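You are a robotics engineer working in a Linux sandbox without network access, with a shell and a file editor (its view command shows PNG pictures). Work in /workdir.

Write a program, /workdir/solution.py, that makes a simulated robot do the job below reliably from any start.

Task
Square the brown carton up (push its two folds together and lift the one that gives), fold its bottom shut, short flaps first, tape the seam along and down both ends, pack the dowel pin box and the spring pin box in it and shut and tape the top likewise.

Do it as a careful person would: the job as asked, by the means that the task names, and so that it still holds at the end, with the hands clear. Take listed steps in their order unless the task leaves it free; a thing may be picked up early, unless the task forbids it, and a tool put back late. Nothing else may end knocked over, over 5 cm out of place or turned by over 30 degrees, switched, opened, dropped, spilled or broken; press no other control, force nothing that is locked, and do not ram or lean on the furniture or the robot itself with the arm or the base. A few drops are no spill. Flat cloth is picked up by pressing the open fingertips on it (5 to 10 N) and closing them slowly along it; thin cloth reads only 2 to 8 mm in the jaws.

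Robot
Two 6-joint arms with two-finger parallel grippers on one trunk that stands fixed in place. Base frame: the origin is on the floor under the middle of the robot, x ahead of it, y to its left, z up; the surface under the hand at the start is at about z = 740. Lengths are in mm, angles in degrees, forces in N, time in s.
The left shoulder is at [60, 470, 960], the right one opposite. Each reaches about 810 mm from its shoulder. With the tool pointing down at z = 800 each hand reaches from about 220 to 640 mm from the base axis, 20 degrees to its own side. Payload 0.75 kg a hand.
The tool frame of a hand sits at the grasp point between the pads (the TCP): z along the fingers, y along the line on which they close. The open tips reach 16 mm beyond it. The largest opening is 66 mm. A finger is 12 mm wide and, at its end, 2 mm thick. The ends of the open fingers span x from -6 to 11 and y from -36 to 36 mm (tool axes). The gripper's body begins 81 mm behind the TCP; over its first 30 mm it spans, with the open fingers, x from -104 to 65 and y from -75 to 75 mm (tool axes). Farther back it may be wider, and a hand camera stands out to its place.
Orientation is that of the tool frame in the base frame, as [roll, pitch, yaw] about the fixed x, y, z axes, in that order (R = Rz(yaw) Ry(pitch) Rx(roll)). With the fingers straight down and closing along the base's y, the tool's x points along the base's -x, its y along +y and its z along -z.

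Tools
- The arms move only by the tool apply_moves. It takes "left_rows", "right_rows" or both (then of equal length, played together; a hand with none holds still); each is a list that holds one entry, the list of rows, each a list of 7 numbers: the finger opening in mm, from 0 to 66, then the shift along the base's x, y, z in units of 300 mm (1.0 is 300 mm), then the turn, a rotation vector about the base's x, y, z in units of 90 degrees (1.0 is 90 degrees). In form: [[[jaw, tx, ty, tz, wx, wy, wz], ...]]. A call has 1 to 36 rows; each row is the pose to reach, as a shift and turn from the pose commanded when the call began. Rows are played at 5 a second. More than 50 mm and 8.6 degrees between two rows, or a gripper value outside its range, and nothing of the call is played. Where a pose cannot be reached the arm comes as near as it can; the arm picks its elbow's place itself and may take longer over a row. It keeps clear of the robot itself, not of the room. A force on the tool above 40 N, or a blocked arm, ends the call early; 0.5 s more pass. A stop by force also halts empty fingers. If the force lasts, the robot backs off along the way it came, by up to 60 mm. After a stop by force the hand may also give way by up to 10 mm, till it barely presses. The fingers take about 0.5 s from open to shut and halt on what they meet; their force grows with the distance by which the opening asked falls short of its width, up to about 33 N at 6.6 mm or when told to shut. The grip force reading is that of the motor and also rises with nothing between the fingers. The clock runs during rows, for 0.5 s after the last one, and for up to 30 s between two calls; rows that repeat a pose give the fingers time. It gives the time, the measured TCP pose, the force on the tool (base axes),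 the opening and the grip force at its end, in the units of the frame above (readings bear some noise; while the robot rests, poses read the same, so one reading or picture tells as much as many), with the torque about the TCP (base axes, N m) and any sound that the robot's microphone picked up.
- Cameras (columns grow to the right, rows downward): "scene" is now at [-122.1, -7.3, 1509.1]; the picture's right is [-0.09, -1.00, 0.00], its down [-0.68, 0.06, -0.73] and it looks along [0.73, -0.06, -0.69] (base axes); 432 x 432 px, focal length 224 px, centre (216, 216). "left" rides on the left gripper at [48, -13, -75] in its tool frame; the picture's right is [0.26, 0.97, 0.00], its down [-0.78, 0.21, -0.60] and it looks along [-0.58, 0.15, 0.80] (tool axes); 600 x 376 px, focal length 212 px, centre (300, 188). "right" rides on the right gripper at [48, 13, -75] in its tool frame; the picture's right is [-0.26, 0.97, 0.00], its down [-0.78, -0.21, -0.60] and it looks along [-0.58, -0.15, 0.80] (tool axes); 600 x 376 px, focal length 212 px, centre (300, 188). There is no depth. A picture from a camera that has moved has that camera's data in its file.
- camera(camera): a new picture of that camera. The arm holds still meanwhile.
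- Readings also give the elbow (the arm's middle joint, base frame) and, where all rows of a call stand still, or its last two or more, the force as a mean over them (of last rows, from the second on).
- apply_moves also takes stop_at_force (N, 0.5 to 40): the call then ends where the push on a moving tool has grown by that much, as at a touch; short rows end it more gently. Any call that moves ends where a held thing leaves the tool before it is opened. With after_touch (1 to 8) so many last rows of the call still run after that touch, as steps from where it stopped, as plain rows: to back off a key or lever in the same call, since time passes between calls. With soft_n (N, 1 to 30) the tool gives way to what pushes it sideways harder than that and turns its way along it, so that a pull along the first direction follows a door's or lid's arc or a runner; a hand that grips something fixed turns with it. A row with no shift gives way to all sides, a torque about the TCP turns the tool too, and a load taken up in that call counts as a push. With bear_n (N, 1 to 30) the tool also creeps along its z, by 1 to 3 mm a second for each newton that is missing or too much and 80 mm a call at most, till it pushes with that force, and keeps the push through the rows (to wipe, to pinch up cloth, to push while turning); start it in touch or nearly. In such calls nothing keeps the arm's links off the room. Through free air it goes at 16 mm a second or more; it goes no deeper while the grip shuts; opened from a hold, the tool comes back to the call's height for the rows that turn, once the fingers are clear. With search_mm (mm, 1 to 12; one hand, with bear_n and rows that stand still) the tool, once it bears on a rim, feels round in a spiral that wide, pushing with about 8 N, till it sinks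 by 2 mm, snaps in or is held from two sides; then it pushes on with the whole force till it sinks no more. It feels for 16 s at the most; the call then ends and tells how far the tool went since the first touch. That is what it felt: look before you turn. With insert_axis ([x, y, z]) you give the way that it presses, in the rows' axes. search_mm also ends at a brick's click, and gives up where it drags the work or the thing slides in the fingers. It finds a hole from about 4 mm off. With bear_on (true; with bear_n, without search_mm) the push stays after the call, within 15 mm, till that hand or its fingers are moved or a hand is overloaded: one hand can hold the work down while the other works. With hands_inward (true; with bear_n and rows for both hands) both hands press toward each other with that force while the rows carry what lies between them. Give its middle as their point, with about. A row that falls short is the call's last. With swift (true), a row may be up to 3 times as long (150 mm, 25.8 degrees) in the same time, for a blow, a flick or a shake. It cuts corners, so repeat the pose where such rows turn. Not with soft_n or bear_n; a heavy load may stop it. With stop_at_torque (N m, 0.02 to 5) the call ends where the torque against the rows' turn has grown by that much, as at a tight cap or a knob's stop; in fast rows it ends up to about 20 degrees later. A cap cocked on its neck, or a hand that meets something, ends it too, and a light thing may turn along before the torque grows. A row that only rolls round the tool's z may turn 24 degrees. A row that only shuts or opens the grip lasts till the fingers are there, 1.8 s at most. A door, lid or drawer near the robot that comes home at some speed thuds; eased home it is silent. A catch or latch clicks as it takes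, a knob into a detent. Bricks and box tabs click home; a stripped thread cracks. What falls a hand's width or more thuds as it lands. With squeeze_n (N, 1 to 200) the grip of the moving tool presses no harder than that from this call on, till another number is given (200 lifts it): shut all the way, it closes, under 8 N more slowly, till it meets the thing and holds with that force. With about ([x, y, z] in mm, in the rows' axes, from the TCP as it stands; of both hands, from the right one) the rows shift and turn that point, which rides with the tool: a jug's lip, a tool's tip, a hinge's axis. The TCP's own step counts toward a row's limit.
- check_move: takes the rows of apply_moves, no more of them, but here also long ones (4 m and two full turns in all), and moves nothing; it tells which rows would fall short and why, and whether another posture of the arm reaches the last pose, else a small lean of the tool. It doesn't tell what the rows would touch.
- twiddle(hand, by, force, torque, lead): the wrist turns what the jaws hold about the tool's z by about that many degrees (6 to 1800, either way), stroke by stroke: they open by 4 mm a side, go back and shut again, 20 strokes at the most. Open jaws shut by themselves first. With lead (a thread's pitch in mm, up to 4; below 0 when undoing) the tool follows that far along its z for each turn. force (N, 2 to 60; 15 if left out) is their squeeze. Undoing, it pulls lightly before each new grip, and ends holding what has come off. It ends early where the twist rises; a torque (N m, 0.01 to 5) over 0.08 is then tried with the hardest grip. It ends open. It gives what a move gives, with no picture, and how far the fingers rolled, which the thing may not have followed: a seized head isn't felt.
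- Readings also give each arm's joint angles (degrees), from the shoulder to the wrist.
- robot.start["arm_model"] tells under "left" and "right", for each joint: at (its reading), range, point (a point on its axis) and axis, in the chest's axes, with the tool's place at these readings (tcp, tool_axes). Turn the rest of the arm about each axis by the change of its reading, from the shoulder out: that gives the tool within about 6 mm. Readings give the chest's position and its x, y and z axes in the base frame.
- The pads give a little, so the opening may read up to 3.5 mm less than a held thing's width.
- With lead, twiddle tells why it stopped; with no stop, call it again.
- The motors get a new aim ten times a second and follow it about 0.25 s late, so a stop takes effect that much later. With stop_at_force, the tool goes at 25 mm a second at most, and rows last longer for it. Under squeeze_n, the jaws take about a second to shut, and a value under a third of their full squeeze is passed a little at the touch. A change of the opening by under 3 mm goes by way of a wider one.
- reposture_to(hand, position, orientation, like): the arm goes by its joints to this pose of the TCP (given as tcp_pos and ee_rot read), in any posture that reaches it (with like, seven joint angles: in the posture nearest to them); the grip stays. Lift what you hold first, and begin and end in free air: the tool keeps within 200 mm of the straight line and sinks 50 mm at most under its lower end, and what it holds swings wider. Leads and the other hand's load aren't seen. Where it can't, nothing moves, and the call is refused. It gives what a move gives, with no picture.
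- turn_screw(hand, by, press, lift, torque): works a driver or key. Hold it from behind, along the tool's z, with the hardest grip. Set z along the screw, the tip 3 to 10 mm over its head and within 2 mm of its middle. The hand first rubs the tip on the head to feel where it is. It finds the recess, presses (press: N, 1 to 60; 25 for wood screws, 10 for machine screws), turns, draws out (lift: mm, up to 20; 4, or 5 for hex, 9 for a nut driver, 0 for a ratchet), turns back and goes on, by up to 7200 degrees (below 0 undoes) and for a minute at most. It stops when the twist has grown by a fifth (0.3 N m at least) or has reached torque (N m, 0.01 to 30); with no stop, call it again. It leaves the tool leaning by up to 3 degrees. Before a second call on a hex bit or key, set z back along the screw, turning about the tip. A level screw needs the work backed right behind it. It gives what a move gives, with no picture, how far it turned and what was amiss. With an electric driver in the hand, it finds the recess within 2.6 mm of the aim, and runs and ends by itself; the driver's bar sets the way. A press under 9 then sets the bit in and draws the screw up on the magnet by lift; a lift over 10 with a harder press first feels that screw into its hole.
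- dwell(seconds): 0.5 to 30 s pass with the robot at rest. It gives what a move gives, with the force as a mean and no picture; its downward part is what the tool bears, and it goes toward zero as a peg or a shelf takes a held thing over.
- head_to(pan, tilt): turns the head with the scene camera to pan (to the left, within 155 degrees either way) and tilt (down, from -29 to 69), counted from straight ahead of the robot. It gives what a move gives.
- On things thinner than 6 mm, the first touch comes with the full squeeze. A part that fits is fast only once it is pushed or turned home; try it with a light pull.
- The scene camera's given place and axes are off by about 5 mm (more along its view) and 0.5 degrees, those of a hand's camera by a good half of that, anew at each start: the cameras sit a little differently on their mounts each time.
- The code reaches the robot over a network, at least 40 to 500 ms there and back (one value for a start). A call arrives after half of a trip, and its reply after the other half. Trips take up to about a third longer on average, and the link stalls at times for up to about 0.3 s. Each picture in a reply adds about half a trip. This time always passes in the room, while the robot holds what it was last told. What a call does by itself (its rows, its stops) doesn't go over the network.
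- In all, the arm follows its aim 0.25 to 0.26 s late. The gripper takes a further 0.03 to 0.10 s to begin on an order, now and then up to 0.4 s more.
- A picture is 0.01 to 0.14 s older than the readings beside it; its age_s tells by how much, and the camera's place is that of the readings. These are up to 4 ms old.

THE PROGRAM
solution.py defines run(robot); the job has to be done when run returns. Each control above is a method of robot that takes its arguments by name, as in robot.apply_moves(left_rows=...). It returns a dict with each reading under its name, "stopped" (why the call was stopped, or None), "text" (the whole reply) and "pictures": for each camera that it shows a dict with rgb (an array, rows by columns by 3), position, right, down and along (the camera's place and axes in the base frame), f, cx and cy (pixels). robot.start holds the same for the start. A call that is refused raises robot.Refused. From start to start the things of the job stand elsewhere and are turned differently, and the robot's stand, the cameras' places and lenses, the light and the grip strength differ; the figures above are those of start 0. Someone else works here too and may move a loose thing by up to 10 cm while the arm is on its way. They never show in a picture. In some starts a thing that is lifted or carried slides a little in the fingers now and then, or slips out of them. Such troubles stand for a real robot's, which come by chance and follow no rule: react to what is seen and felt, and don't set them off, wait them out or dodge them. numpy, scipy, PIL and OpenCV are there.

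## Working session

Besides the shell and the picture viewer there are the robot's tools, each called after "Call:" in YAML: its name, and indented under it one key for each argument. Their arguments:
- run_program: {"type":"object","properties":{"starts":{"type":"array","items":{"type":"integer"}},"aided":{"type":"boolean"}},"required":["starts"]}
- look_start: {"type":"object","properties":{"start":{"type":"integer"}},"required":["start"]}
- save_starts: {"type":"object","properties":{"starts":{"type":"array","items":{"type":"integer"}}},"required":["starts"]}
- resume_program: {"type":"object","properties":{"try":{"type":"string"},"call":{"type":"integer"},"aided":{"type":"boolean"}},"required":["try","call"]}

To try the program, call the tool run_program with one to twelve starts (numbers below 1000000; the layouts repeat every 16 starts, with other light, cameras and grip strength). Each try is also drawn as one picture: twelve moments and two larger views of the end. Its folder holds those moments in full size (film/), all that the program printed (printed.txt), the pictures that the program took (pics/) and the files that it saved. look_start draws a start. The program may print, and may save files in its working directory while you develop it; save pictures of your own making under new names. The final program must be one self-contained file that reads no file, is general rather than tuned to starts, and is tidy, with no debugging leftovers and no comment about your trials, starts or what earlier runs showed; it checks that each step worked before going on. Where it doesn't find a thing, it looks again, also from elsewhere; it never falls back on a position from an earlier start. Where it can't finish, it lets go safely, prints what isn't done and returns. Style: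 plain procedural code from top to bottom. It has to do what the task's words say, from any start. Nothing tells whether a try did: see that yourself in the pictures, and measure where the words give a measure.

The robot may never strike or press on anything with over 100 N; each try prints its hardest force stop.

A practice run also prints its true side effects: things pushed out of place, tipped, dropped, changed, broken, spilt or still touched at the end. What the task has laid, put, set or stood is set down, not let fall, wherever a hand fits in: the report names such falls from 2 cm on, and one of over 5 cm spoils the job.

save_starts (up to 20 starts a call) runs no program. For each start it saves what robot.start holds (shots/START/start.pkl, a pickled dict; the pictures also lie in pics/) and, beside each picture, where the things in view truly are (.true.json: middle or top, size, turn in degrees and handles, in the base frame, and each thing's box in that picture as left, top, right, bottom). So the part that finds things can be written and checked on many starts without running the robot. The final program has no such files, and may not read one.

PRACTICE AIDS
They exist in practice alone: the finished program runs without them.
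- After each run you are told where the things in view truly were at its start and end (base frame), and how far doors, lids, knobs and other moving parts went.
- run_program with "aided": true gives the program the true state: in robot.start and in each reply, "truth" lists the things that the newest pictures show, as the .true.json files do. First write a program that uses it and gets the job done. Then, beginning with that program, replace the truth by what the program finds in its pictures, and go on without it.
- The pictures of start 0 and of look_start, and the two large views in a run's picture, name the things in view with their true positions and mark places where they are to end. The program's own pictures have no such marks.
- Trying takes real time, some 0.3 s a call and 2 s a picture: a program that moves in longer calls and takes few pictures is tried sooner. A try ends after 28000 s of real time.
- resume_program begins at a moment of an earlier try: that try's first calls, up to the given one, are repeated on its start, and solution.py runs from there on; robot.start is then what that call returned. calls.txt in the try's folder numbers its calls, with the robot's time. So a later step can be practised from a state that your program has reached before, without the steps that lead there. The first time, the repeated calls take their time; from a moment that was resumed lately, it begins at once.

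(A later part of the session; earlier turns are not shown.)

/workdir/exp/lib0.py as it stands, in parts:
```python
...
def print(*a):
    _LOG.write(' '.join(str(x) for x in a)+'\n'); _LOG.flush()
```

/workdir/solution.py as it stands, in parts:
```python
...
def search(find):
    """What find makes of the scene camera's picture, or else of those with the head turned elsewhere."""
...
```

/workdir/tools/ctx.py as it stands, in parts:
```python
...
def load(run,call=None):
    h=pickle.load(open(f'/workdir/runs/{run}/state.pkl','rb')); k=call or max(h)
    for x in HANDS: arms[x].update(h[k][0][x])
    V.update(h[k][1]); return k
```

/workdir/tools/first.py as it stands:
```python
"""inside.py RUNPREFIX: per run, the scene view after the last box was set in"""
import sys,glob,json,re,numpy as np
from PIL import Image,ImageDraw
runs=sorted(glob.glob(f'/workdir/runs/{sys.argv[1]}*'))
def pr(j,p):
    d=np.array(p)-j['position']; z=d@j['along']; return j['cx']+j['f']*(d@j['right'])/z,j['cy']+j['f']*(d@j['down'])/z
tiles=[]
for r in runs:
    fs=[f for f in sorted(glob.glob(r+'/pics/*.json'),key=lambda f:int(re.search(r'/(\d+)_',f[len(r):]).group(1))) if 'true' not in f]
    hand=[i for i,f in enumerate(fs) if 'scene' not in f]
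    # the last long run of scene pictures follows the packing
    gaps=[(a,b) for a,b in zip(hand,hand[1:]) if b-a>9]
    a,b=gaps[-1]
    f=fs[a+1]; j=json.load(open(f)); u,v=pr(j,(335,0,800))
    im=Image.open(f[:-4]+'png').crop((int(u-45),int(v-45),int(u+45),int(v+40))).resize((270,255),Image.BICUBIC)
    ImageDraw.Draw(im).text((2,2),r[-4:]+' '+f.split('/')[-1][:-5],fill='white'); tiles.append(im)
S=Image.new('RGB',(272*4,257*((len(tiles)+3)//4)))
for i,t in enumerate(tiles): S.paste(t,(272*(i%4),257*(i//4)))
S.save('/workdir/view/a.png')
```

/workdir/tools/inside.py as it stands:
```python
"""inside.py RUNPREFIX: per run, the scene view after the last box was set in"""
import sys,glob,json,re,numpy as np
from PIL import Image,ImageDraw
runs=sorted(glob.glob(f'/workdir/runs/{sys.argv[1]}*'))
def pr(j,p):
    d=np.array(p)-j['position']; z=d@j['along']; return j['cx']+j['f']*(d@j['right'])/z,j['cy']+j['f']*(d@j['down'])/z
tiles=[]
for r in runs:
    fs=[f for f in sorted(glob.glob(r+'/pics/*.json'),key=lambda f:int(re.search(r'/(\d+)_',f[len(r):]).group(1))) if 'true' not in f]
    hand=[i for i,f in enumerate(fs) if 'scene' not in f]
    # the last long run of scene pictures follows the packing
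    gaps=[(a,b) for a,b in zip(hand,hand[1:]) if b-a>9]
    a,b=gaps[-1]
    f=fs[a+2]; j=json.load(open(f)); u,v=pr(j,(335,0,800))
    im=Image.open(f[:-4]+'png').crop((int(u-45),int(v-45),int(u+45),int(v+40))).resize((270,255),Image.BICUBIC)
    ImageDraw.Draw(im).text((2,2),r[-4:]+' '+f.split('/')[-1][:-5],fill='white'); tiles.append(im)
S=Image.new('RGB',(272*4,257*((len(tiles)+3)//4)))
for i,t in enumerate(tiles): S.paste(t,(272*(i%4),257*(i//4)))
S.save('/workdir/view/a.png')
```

```bash
cd /workdir && python tools/ends.py 113 0 6 && cp view/a.png view/e1.png && python tools/ends.py 113 6 6 && cp view/a.png view/e2.png && python tools/inside.py 113 && cp view/a.png view/i2.png && python tools/first.py 113 && python -c "
from PIL import Image
a=Image.open('view/a.png');b=Image.open('view/i2.png');w,h=a.size;w=int(w*.62);h=int(h*.62)
S=Image.new('RGB',(2*w+10,h));S.paste(a.resize((w,h)),(0,0));S.paste(b.resize((w,h)),(w+10,0));S.save('view/a.png')"
```

```text
(1425, 1212)
(950, 1212)
```

View /workdir/view/e1.png

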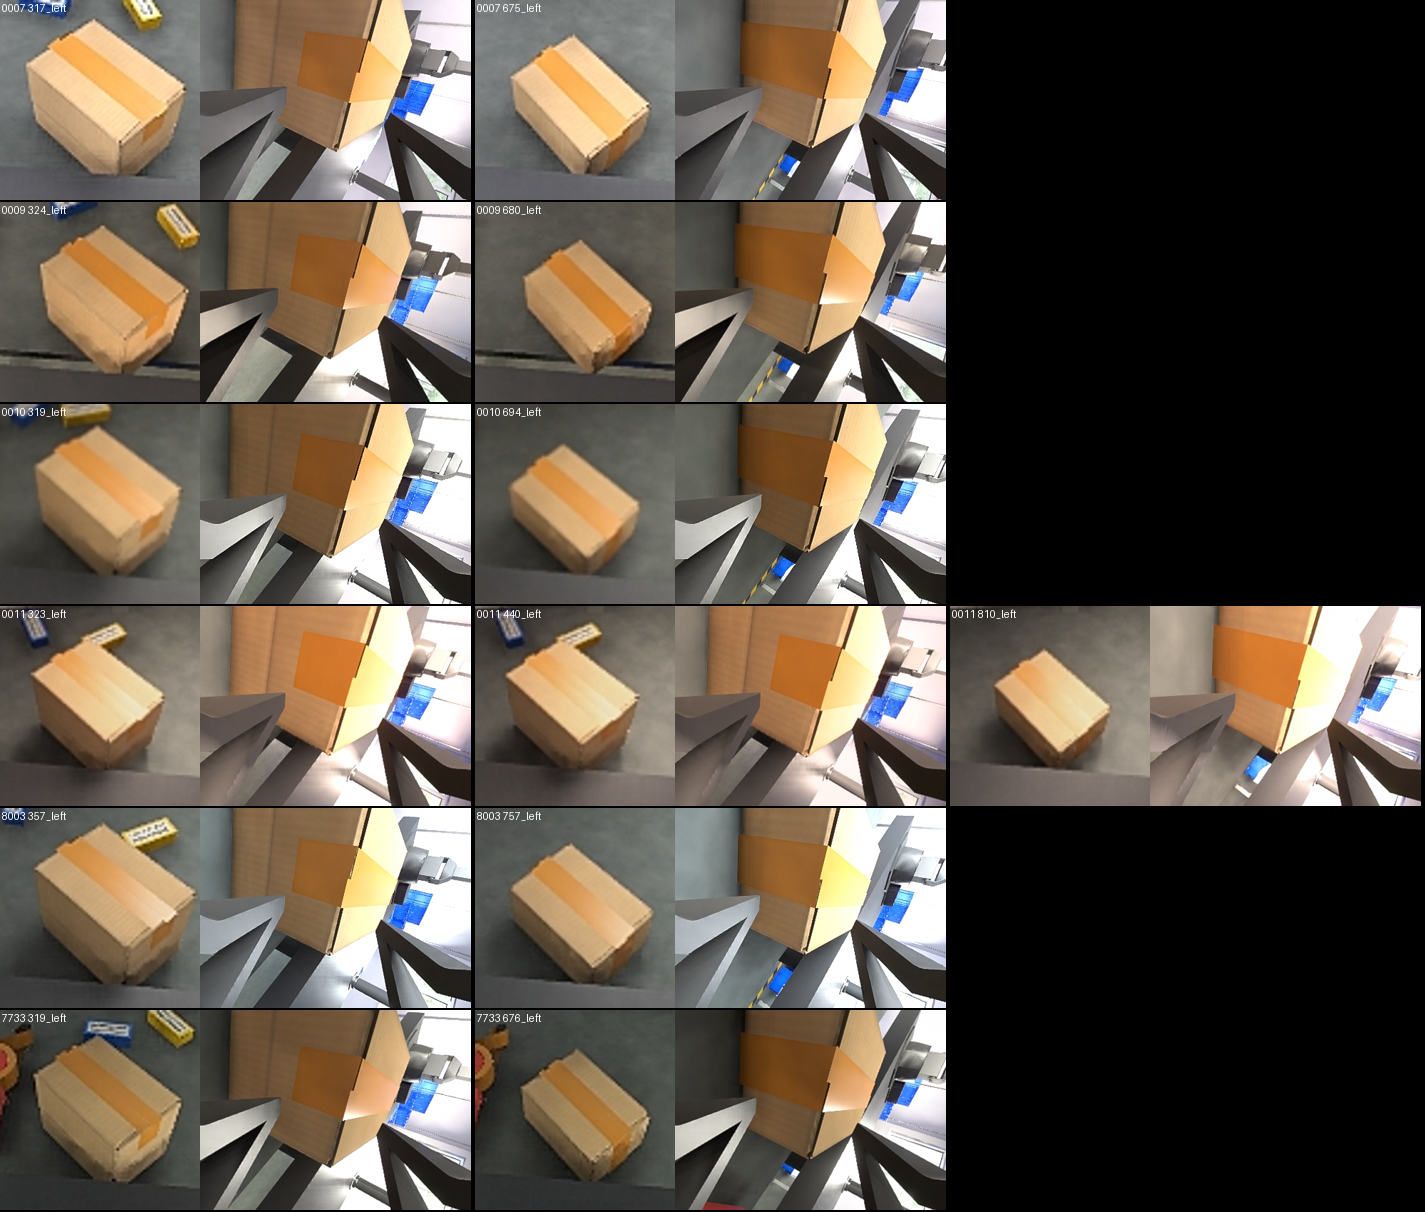

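View /workdir/view/e2.png

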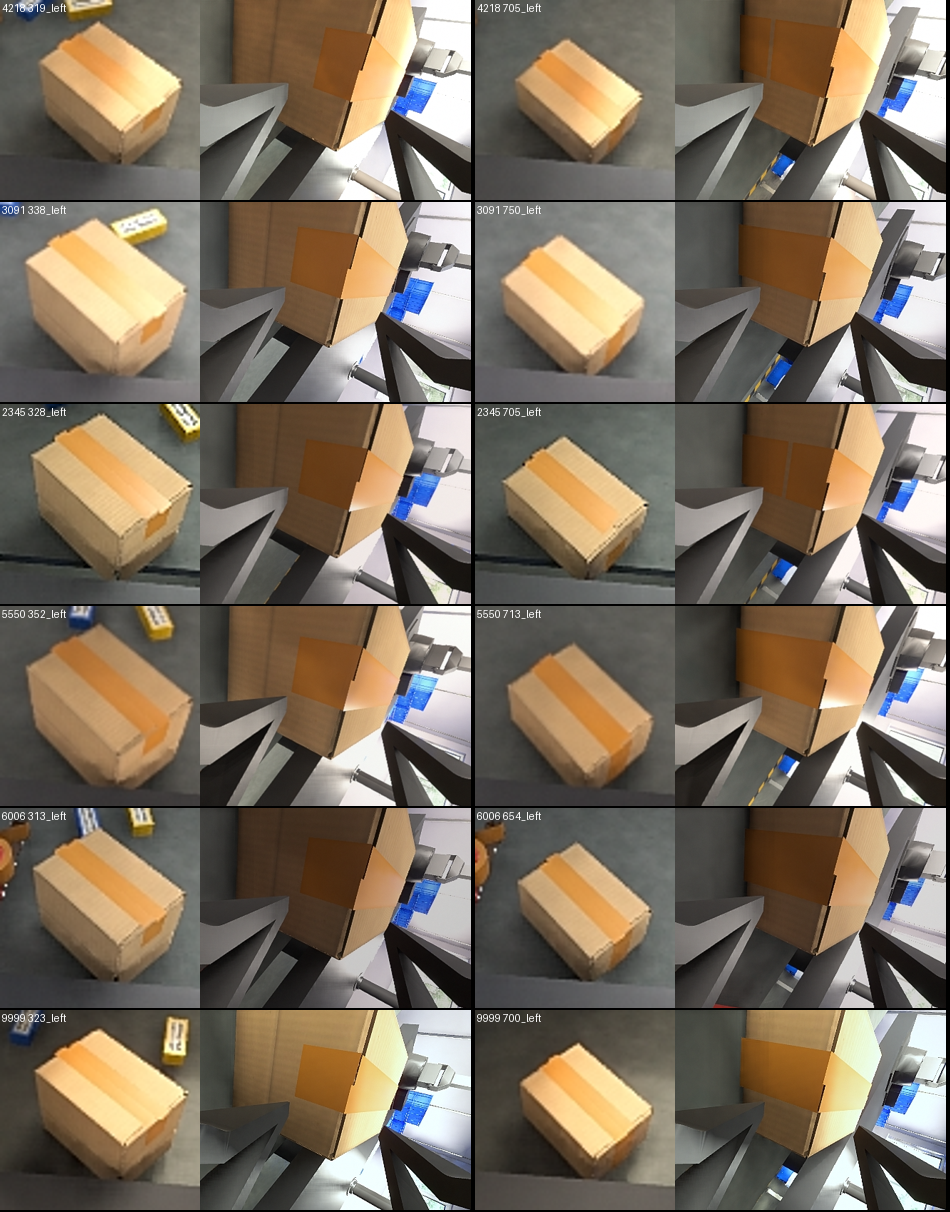

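View /workdir/view/a.png

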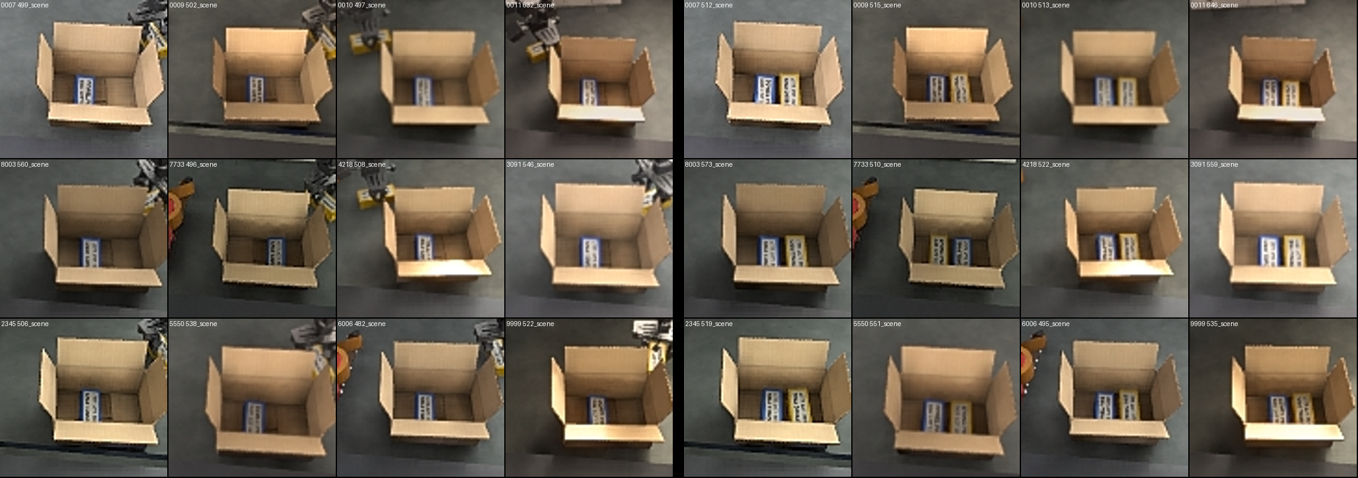

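```bash
cd /workdir && python - <<'EOF'
from PIL import Image,ImageDraw,ImageEnhance
import json,numpy as np,glob,re
def pr(j,p):
    d=np.array(p)-j['position']; z=d@j['along']; return j['cx']+j['f']*(d@j['right'])/z,j['cy']+j['f']*(d@j['down'])/z
S=Image.new('RGB',(332*4,332*2))
for i,s in enumerate((812345,480011,999999,48003)):
    f=sorted(glob.glob(f'/workdir/runs/113_start{s}/pics/*_scene.png'))[-1]
    j=json.load(open(f[:-3]+'json'));u,v=pr(j,(290,-25,815))
    im=Image.open(f).convert('RGB').crop((int(u-30),int(v-30),int(u+30),int(v+30))).resize((330,330),Image.LANCZOS)
    im=ImageEnhance.Color(im).enhance(1.4)
    ImageDraw.Draw(im).text((2,2),str(s),fill='red');S.paste(im,(332*i,0))
fs=[f for f in sorted(glob.glob('/workdir/runs/113_start48003/pics/*.png')) if 225<int(f.split('/')[-1][:3])<360]
print([f.split('/')[-1][:-4] for f in fs])
fs=[f for f in fs if 'scene' in f]
for i,f in enumerate(fs[-8:-4]):
    j=json.load(open(f[:-3]+'json'));u,v=pr(j,(380,230,800))
    im=Image.open(f).crop((int(u-100),int(v-100),int(u+100),int(v+100))).resize((330,330),Image.LANCZOS)
    ImageDraw.Draw(im).text((2,2),f.split('/')[-1],fill='red');S.paste(im,(332*i,332))
S.save('/workdir/view/b.png')
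EOF
sed -n '/^def seam_taped/,/^# ---/p;/^def tape(/,/^def choose_box/p' solution.py
```

```text
['230_scene', '231_scene', '236_scene', '252_left', '263_scene', '264_scene', '265_scene', '270_scene', '287_left', '296_scene', '298_scene', '351_scene', '352_scene', '357_left']
def seam_taped():
    """Whether tape shows along the seam, where glare does not hide it, and down both ends."""
    pose = known["pose"]
    t = pose[1][:, 0]
    left, top = np.cross(Z, t), pose[0] + TOP * Z
    stations = np.arange(-90, 91, 15)
    seam = top + stations[:, None] * t
    deeper, brighter = tape_contrast(known["view"], seam, left)
    bare = (deeper < 0.12) & (sample(known["view"]["rgb"][..., 1], project(known["view"], seam)) < 200)
    gaps = bare[stations > 10].any() or (bare & (brighter < 0.03)).sum() > 3
    near = tape_contrast(known["view"], top - 104 * t - np.arange(20, 45, 6)[:, None] * Z, left)[0].mean()
    outlook = fingertips(top + 138 * t + 24 * left, -0.8 * t - 0.25 * left - 0.55 * Z, Z - 0.7 * t)
    jaws(66, wait=0)
    come_over({"left": outlook})
    move(outlook)
    far = tape_contrast(look("left"), top + 104 * t - np.arange(24, 45, 4)[:, None] * Z, left)[0].min()
    park("left")
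    return not gaps and near > (0.03 if state["near end ripped"] else 0.1) and far > 0.25


# ---------------------------------------------------------------- the steps of the job
def tape(attempt):
    """Tape the seam, unless the last try left a strip that has not been looked at, and see that the strip holds."""
    if not attempt:
        known.update({"strips": 0, "new strip": False})
    if "gun" not in places:
        see_gun()
    if not known["new strip"]:
        bring(taping_place(known["up"]), (11, 4) if attempt else (17, 6))
        gun = see_gun()
        hold_flaps(known["pose"])
        use_gun(gun, gun_rest(), lay_strip)
    if not flaps_shut():
        known.update({"folds": AJAR, "strips": 0, "new strip": False})
        raise Trouble("the tape does not hold the flaps")
    known["bottom shut"] = True
    if (state["strip torn"] and known["strips"] == 1) or not seam_taped():
        known["new strip"] = False
        if known["strips"] < 3:
            raise Trouble("the tape is not all there")
        known["doubts"].append("a seam is held by tape, but tape was not seen all along it")


def choose_box(closely):
```

View /workdir/view/b.png

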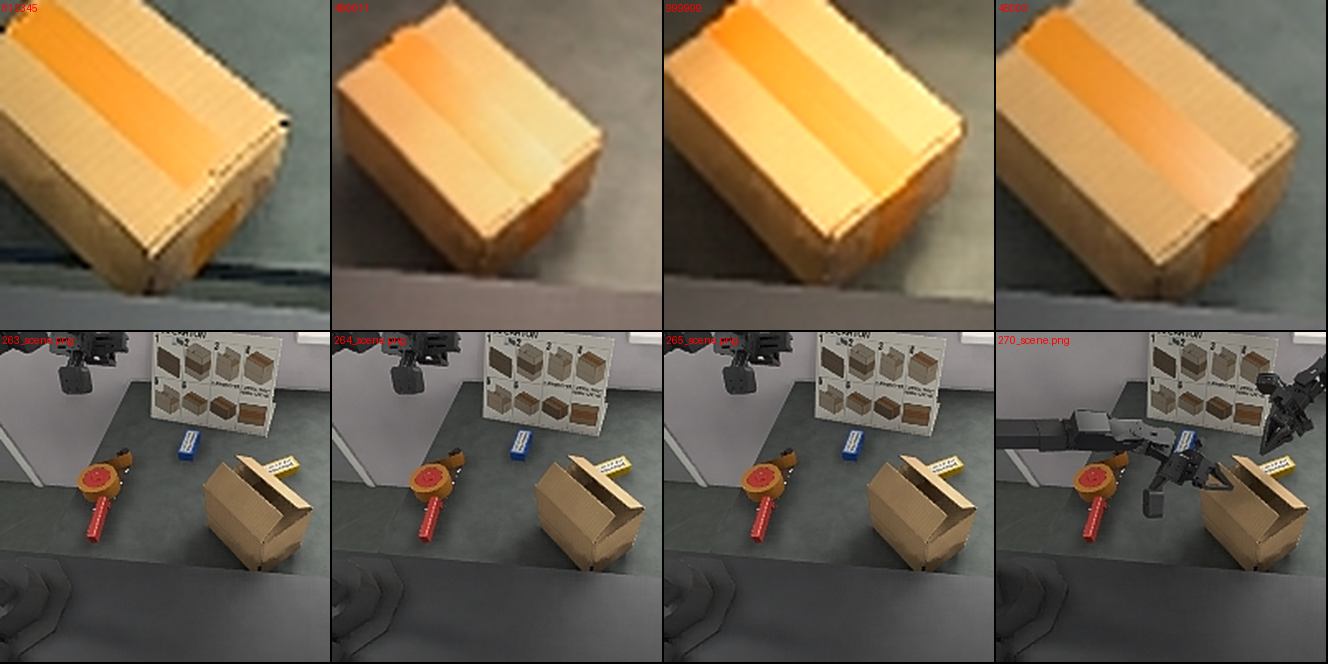

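```bash
cd /workdir && ls runs/113_start812345/pics/*.png | xargs -n1 basename | tail -16 | tr '\n' ' '; ls runs/113_start812345/film; grep -n "near end ripped\|strip torn\|\"heard\"" solution.py; sed -n '/^def taping_place/,/^def box_block/p' solution.py
```

```text
553_scene.png 570_scene.png 575_scene.png 596_scene.png 601_scene.png 617_scene.png 618_scene.png 623_scene.png 638_left.png 646_scene.png 648_scene.png 699_scene.png 700_scene.png 705_left.png 708_scene.png 709_scene.png 00_0s.png
01_103s.png
02_295s.png
03_480s.png
04_615s.png
05_699s.png
06_779s.png
07_873s.png
08_951s.png
09_980s.png
10_1142s.png
11_1156s.png
29:state = {"picture shift": np.zeros(2), "heard": ""}
156:    state["heard"] += str(reply.get("heard", ""))
1011:    state["heard"] = ""
1020:    state["near end ripped"] = state["heard"].count("rip") > 1
1025:    trim[0], state["heard"] = 0, ""
1042:    state.update({"strip torn": "snap" in state["heard"], "heard": ""})
1045:    if "rip" not in state["heard"]:
1792:    return not gaps and near > (0.03 if state["near end ripped"] else 0.1) and far > 0.25
1980:    if (state["strip torn"] and known["strips"] == 1) or not seam_taped():
def taping_place(up):
    """Where both hands reach the whole seam best."""
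    return stance(315, 8, 43, up) if up < 0 else stance(327, 11, 46, up)


def handle_pose(gun, tilt=0):
    return gun[0] + gun[1] @ vec(50, 0, -7), gun[1] @ frame(vec(sin(tilt), 0, -cos(tilt)), -Y)


def within_roll(gun, route):
    """The gun's pose, turned about the grip as little as the wrist's range asks for a route."""
    for yaw in range(0, 25, 2):
        turned = gun[0] + gun[1] @ (50 * X - 50 * heading(yaw)), gun[1] @ rz(yaw)
        if room("left", route(turned)) > 2:
            break
    return turned


def take_gun(gun):
    """Lift the gun with a light grip, so that it swings against its stop in the hand, then grip it hard."""
    def grip_on(pose):
        return handle_pose(within_roll(pose, lambda g: [raised(handle_pose(g, 20), z) for z in (0, 130)]), 20)

    grip = grip_on(gun)
    jaws(60, wait=0)
    come_over({"left": grip})
    move([raised(grip, 80), raised(grip, 45)])
    settle("left")
    grip = grip_on(closer_look("left", find_gun, gun, 360))
    move([raised(grip, 35), grip], step=10)
    settle("left", tolerance=3, tries=1)
    jaws(0, wait=5)
    if not holds("left", 22, 4):
        raise Trouble("the fingers did not get the tape gun's handle")
    arms["left"]["load"] = GUN_LOAD
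    move(raised(grip, 130), step=10, hold=5, squeeze_n=18)
    move(reachable("left", raised(grip, 330), need=30), step=15, hold=3, squeeze_n=200)
    repose("left", arms["left"]["q"])


def put_gun(gun):
    def route(g):
        return [reachable("left", raised(handle_pose(g, 25), 280), need=2), raised(handle_pose(g, 25), 90), raised(handle_pose(g, 20), 4)]

    gun = within_roll((gun[0] + vec(-6, 10, 0), gun[1]), route)
    high, near, down = route(gun)
    swing(high)
    move(near, step=15)
    settle("left")
    move(down, step=6, may_stop=True)
    arms["left"]["load"] = NO_LOAD
    jaws(0, wait=1, loose=True)
    jaws(50)
    move(raised(handle_pose(gun, 10), 120), step=10)
    park("left")


def relay_gun(gun, rest, blocks):
    """Lift a fallen gun by the end of its handle so that it hangs, and lay it down on its side plate.

    Where the hand has no room at that end, drag the gun into the open by the middle of its handle."""
    def route(at, side, tilt, last_tilt):
        closing = side * unit(np.cross(Z, gun[1][:, 0]))
        grip = np.maximum(placed(gun, at * X), (0, -999, TABLE + 18)), frame(turn(closing, side * tilt) @ -Z, closing)
        if at > 0:
            dragged = vec(*placed(rest, at * X)[:2], grip[0][2] + 6), rz(course_of(rest) - course_of(gun)) @ grip[1]
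            return [raised(grip, 110), grip, raised(grip, 6)], [raised(grip, 6), (between(grip, dragged, 0.5)[0] + 3 * Z, grip[1]), dragged]
        across = closing @ gun[1]
        on_edge = abs(across[2]) > abs(across[1])
        R = rest[1] @ frame(ry(last_tilt) @ -Z, np.sign(-across[2] if on_edge else across[1]) * Y)
        laying = [(placed(rest, vec(np.interp(lean, [55, 85], [nose, 250]), 0, -29) + ry(-lean) @ vec(30 * sin(lean), 0, 282)), R)
                  for lean in range(0, 91, 10)]
        if on_edge:
            laying[-1] = raised(laying[-1], 15)[0], turn(rest[1][:, 0], -48) @ R
        high = raised(laying[0], 45)
        return [raised(grip, 70), grip, (vec(*gun[0][:2], TABLE + 330), grip[1])], [(high[0], turn(rest[1][:, 1], 35) @ R), high, *laying]

    def worth(lifting, laying):
        free = min(clearance(pose, HAND_SHAPE, blocks) for pose in lifting[:2])
        return min(room("left", lifting), room("left", laying), 8) + min(free, 15) + 10 * (len(laying) > 3)

    nose = 470 - rest[0][0]
    ways = product((-34, 45), (1, -1), (0, 20, -20, 35, -35), (-15, -25, 0))
    lifting, laying = max((route(*way) for way in ways), key=lambda r: worth(*r))
    jaws(60, wait=0)
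    come_over({"left": lifting[0]})
    move(lifting[0])
    settle("left")
    move(lifting[1], step=8)
    jaws(0, wait=5)
    if not holds("left", 28, 11):
        raise Trouble("the fingers did not get the fallen tape gun")
    try:
        move(lifting[2], step=10, hold=4)
        swing(laying[0])
    finally:
        if holds("left", 28, 11):
            move(laying, step=10, turn_step=4, may_stop=True)
    jaws(54, wait=4, loose=True)
    shift(-70 * laying[-1][1][:, 2], step=10)
    park("left")


def hold_flaps(carton):
    """Press one long flap down with the left hand, and lay the right hand's fingers across both in its stead."""
    def flap(radius, fold):
        return long_flap_pose("left", carton, radius, fold, 35)

    jaws(0, 0, wait=0)
    approach({"left": flap(70, 10), "right": bar_pose(carton, -30, 100)}, height=carton[0][2] + 130)
    move(flap(46, 20), step=10)
    settle(*HANDS)
    move([flap(42, 45), flap(41, 65)], step=5, pushes={"left": -6 * Z})
    move(flap(40, 92), step=5, pushes={"left": -15 * Z})
    move(right=bar_pose(carton, 14, 55), step=15)
    settle("right")
    move(right=bar_pose(carton, 16, 0), step=6, pushes={"right": -5 * Z})
    press(-5 * Z, -16 * Z)
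    move([flap(44, 55), flap(90, 10)], step=12, pushes={"left": 0 * Z})
    park("left")


def tape_seam(carton):
    """Lay one strip up the near end, along the seam and down the far end, and cut it."""
    t = carton[1][:, 0]
    axes = np.array([t, np.cross(Z, t), Z])
    trim, seen_holds, now = np.zeros(3), [GUN_HOLD, GUN_HOLD], [60]

    def hold(pitch):
        return between(*seen_holds, np.interp(pitch, [10, 78], [0, 1]))

    def roll(*way, step=6, turn_step=2):
        now[0] = way[-1][2]
        poses = [gun_pose(carton, s + trim[0], z + trim[2], pitch, trim[1] + sum(aside), hold(pitch)) for s, z, pitch, *aside in way]
        move(poses, step=step, turn_step=turn_step)

    def behind():
        """How far the roller stays behind its goal, along the seam, aside and upward."""
        (p, R), (p_felt, R_felt) = goal_of("left"), felt("left")
        return axes @ (p - p_felt + (R - R_felt) @ hold(now[0])[0])

    def lean_on(axis, wanted, *place, tries=3):
        """Move the goal till the roller bears on the carton with the wanted give."""
        for _ in range(tries):
            roll(place, step=5)
            error = wanted - behind()[axis]
            if abs(error) < (3, 0, 1.5)[axis]:
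                return
            trim[axis] += np.clip(error, -10, 10)

    roll((0, 110, 60, 200), (40, 80, 30, 100), (90, 45, 10, 25), step=25, turn_step=5)
    seen_holds[:] = [see_held_gun(GUN_HOLD)] * 2
    roll((20, 85, 45, 60), (-115, 60, 78, 25), step=25, turn_step=5)
    seen_holds[1] = see_held_gun(seen_holds[0])
    roll((-148, 35, 78), (-148, 0, 84), (-140, -62, 94, -4), step=15, turn_step=4)
    state["heard"] = ""
    roll((-112, -60, 94, -4), step=4)
    lean_on(0, 21, -86, -52, 94, -4)
    for height in range(-2, 48, 8):
        on_corner = behind()[0] < 10
        roll((-86, height, 94, -4), step=4)
        if on_corner or behind()[0] < 5:
            break
    trim[2] = height - 8
    state["near end ripped"] = state["heard"].count("rip") > 1
    roll((-82, 8, 86, -2), (-76, -8, 78))
    lean_on(2, -19, -70, -8, 78)
    if behind()[0] > 20:
        raise Trouble("the roller caught on the carton's edge")
    trim[0], state["heard"] = 0, ""
    roll((-35, -8, 78), step=5)
    press(right=0 * Z, rows=2)
    move(right=[bar_pose(carton, *w) for w in ((15, 22, 30), (-50, 35, 30), (-50, 30, -75), (-38, 10, -76))], step=20)
    move(right=bar_pose(carton, -38, -4, -76), step=6)
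    press(right=-16 * Z)
    for along, pitch in ((-15, 68), (5, 54), (25, 38), (45, 22), (62, 8)):
        lean_on(2, np.interp(pitch, [10, 50], [-17.5, -19]), along, -8, pitch, -3, tries=1)
    for along in range(76, 180, 8):
        roll((along, -8, 4, -4), step=4)
        if behind()[2] > -7:
            break
    upright = carton[1][2, 2] > 0
    for trim[0] in along - 121 + vec(0, 6, 12):
        roll((121, -12, 3, -6))
        if behind()[2] > -5:
            break
    state.update({"strip torn": "snap" in state["heard"], "heard": ""})
    trim[1] = -9 if upright else 1
    lean_on(0, -15, 102, -12, 3, tries=2)
    if "rip" not in state["heard"]:
        trim[1] += -10 if upright else 10
        roll((102, -12, 3), step=4)
    roll((102, -42, 3), step=4)
    roll((110, -42, 20), (114, -44, 40), (114, -44, 78), step=5, turn_step=3)
    roll((140, -40, 75), (160, 20, 65), (100, 110, 60, 200), step=20, turn_step=5)
    press(right=0 * Z, rows=2)
    move(right=[bar_pose(carton, -38, 15, -76), bar_pose(carton, -70, 70, -76)], step=15)
    park("right")


# ---------------------------------------------------------------- packing

HAND_SHAPE = np.array([[x, y, -72] for x in (-20, 20) for y in range(-78, 79, 26)]
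                      + [[x, y, z] for x, z in ((65, -70), (65, -95), (-70, -95), (-120, -95), (-120, -140)) for y in (-28, 28)]
                      + [[x, y, z] for x in (-38, 38) for y in (-38, 38) for z in (-125, -165, -205)], float)
FINGER_SHAPE = np.array([[x, y, z] for x, y, z in product((-8, 8), (-38, 38), (16, -5))], float)
BOX_LOAD, BOX_GRIP, BOX_WIDTHS = (0.2, 10 * Z), 22, (40, 10)
BOX_OUTLINE = np.array([[x, y, -15] for x in (-55, -27, 0, 27, 55) for y in (-22.5, 0, 22.5)], float)


def clearance(pose, shape, blocks):
    """The least distance of a shape's points from blocks, each given by its pose and two corners."""
    points = pose[0] + shape @ pose[1].T
    least = 99
    for (p, R), low, high in blocks:
        local = (points - p) @ R
        beyond = np.maximum(np.array(low) - local, local - high)
        least = min(least, (np.linalg.norm(np.maximum(beyond, 0), axis=1) + np.minimum(beyond.max(1), 0)).min())
    return least


def gun_blocks(gun):
    return [(gun, (-55, -15, -30), (80, 15, 15)), (gun, (75, -30, -30), (190, 88, 30)), (gun, (190, -45, -30), (252, 30, 30))]


def box_block(box):
```

View /workdir/runs/113_start812345/film.png

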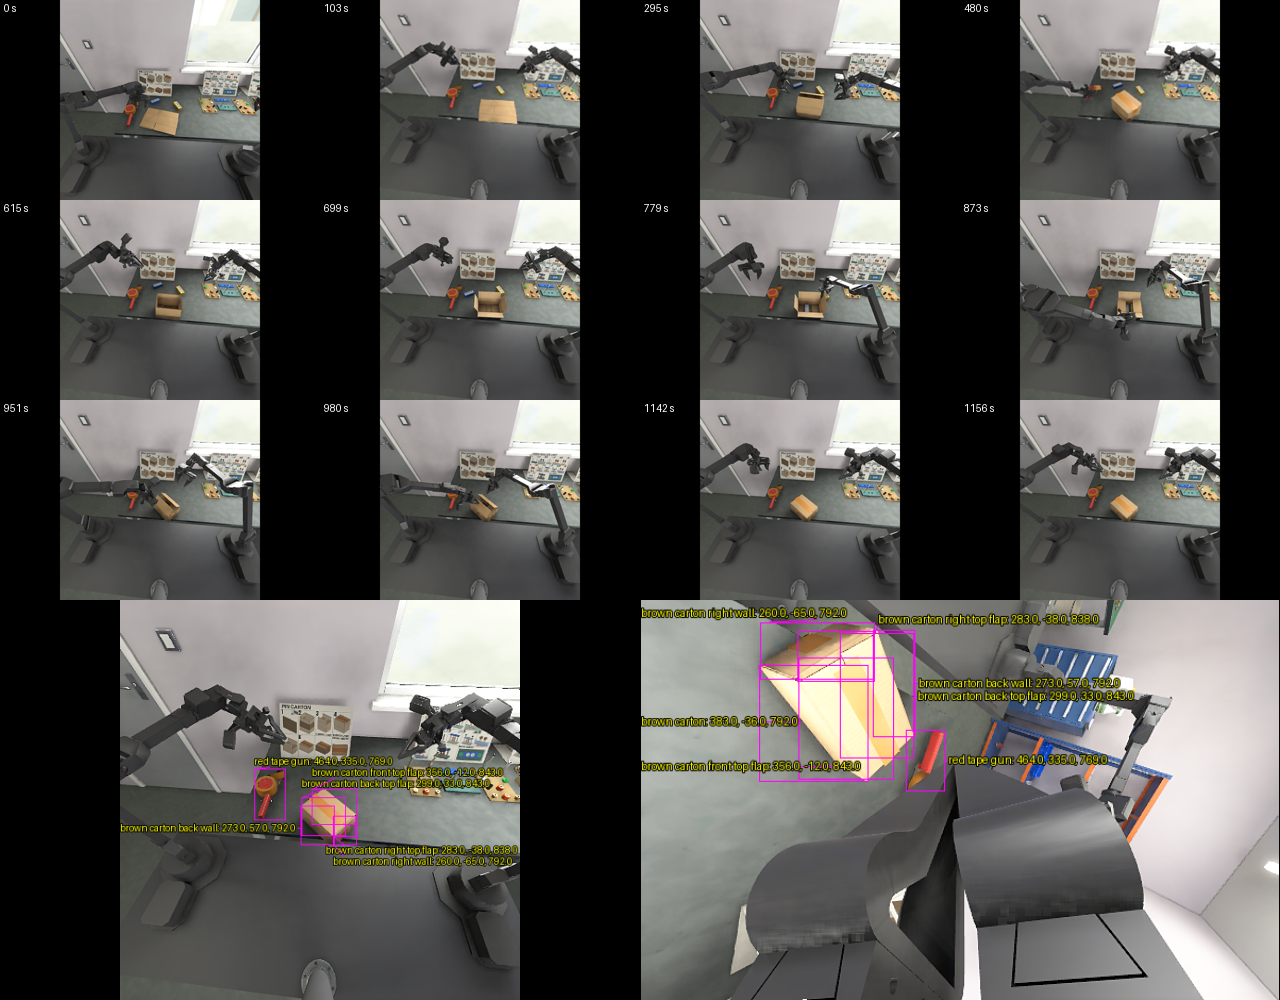

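```bash
cd /workdir && cat > tools/near.py <<'EOF'
"""near.py RUNPREFIX...: enlarged near end after each taping"""
import sys,glob,json,re,numpy as np
from PIL import Image,ImageDraw,ImageEnhance
runs=sorted(sum((glob.glob(f'/workdir/runs/{a}*') for a in sys.argv[1:]),[]))
def pr(j,p):
    d=np.array(p)-j['position']; z=d@j['along']; return j['cx']+j['f']*(d@j['right'])/z,j['cy']+j['f']*(d@j['down'])/z,j['f']/z
tiles=[]
for r in runs:
    fs=[f for f in sorted(glob.glob(r+'/pics/*.json'),key=lambda f:int(re.search(r'/(\d+)_',f[len(r):]).group(1))) if 'true' not in f]
    hits=[]
    for f in fs:
        j=json.load(open(f))
        if 'scene' in f: scene=(f,j); continue
        if 'left' in f and j['along'][0]<-0.6 and j['along'][2]>-0.6 and 800<j['position'][2]<1000 and j['position'][0]>380:
            z=885 if j['position'][2]>915 else 812
            u,v,k=pr(scene[1],(255,-55,z)); h=int(70*k)
            im=Image.open(scene[0][:-4]+'png').convert('RGB').crop((int(u-h),int(v-h),int(u+h),int(v+h))).resize((150,150),Image.LANCZOS)
            im=ImageEnhance.Color(im).enhance(1.3)
            ImageDraw.Draw(im).text((2,138),r.split('start')[1]+' '+scene[0].split('/')[-1][:3],fill='white'); tiles.append(im)
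S=Image.new('RGB',(152*8,152*((len(tiles)+7)//8)))
for i,t in enumerate(tiles): S.paste(t,(152*(i%8),152*(i//8)))
S.save('/workdir/view/a.png'); print(S.size)
EOF
python tools/near.py 111 112 113; sed -n '/^def tape_contrast/,/^# ---/p;/^def lay_strip/,/^def tape(/p;/^def gun_pose/,/^def taping_place/p' solution.py; sed -n 606,640p runs/113_start812345/calls.txt | tr '\n' ';'; cat tools/b.sh
```

```text
(1216, 1520)
def gun_pose(carton, along, height, pitch, aside=0, hold=GUN_HOLD):
    """The left hand's pose that has the roller at a place of the seam's frame, the handle leading and raised by pitch.

    A low handle also points a little to the left, so that a push on the roller keeps the gun against its stop in the hand."""
    t = carton[1][:, 0]
    left = np.cross(Z, t)
    gun = np.column_stack([-cos(pitch) * t - sin(pitch) * Z, cos(pitch) * Z - sin(pitch) * t, left])
    R = rz(np.interp(pitch, [10, 50], [6, 0])) @ gun @ hold[1].T
    return carton[0] + along * t + aside * left + (TOP + height) * Z - R @ hold[0], R


def bar_pose(carton, aside, height, along=22, lean=58):
    """The right hand's shut fingers laid across the seam."""
    t = carton[1][:, 0]
    left = np.cross(Z, t)
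    d = left * sin(lean) - Z * cos(lean)
    pose = fingertips(carton[0] + along * t + aside * left + (TOP + height) * Z, d, np.cross(t, d))
    return reachable("right", pose, need=14, most=16)


def taping_place(up):
def tape_contrast(view, middles, across):
    """How much deeper in colour, and how much brighter, places along a strip are than the card on both sides."""
    def across_strip(image):
        shifts = np.array([-50, -42, -8, 0, 8, 42, 50])[:, None, None] * across
        values = sample(image, project(view, middles + shifts))
        return values[2:5].mean(0) - np.minimum(values[:2].mean(0), values[5:].mean(0))

    return across_strip(view["red"] + view["yellow"]), across_strip(view["light"])


def outline_of(view, points):
    return cover(view, all_pixels(view), points)

# ---------------------------------------------------------------- keeping track of things
def lay_strip():
    tape_seam(known["pose"])
    known.update({"strips": known["strips"] + 1, "new strip": True})


def tape(attempt):
606 1028.0 s apply_moves;607 1031.0 s apply_moves;608 1031.0 s camera;609 1036.0 s apply_moves;610 1036.1 s camera;611 1040.0 s apply_moves;612 1042.3 s apply_moves;613 1044.1 s apply_moves;614 1045.1 s apply_moves;615 1046.0 s apply_moves;616 1049.1 s apply_moves;617 1050.1 s apply_moves;618 1051.1 s apply_moves;619 1054.3 s apply_moves;620 1055.2 s apply_moves;621 1056.2 s apply_moves;622 1057.8 s apply_moves;623 1058.8 s apply_moves;624 1062.2 s apply_moves;625 1063.4 s apply_moves;626 1064.9 s apply_moves;627 1067.7 s apply_moves;628 1071.1 s apply_moves;629 1074.9 s apply_moves;630 1078.7 s apply_moves;631 1081.9 s apply_moves;632 1083.8 s apply_moves;633 1084.8 s apply_moves;634 1085.8 s apply_moves;635 1086.8 s apply_moves;636 1087.7 s apply_moves;637 1088.8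 s apply_moves;638 1089.9 s apply_moves;639 1090.9 s apply_moves;640 1092.3 s apply_moves;#!/bin/bash
# build: b.sh [STOP [try call]]
cd /workdir
if [ -n "$2" ]; then R="('$2',$3)"; else R=None; fi
(cat exp/core.py; echo "RESUME=$R; STOP=${1:-99}"; cat exp/dev.py exp/steps.py exp/job.py exp/see.py exp/flow.py exp/dev2.py) > solution.py
python -m py_compile solution.py
```

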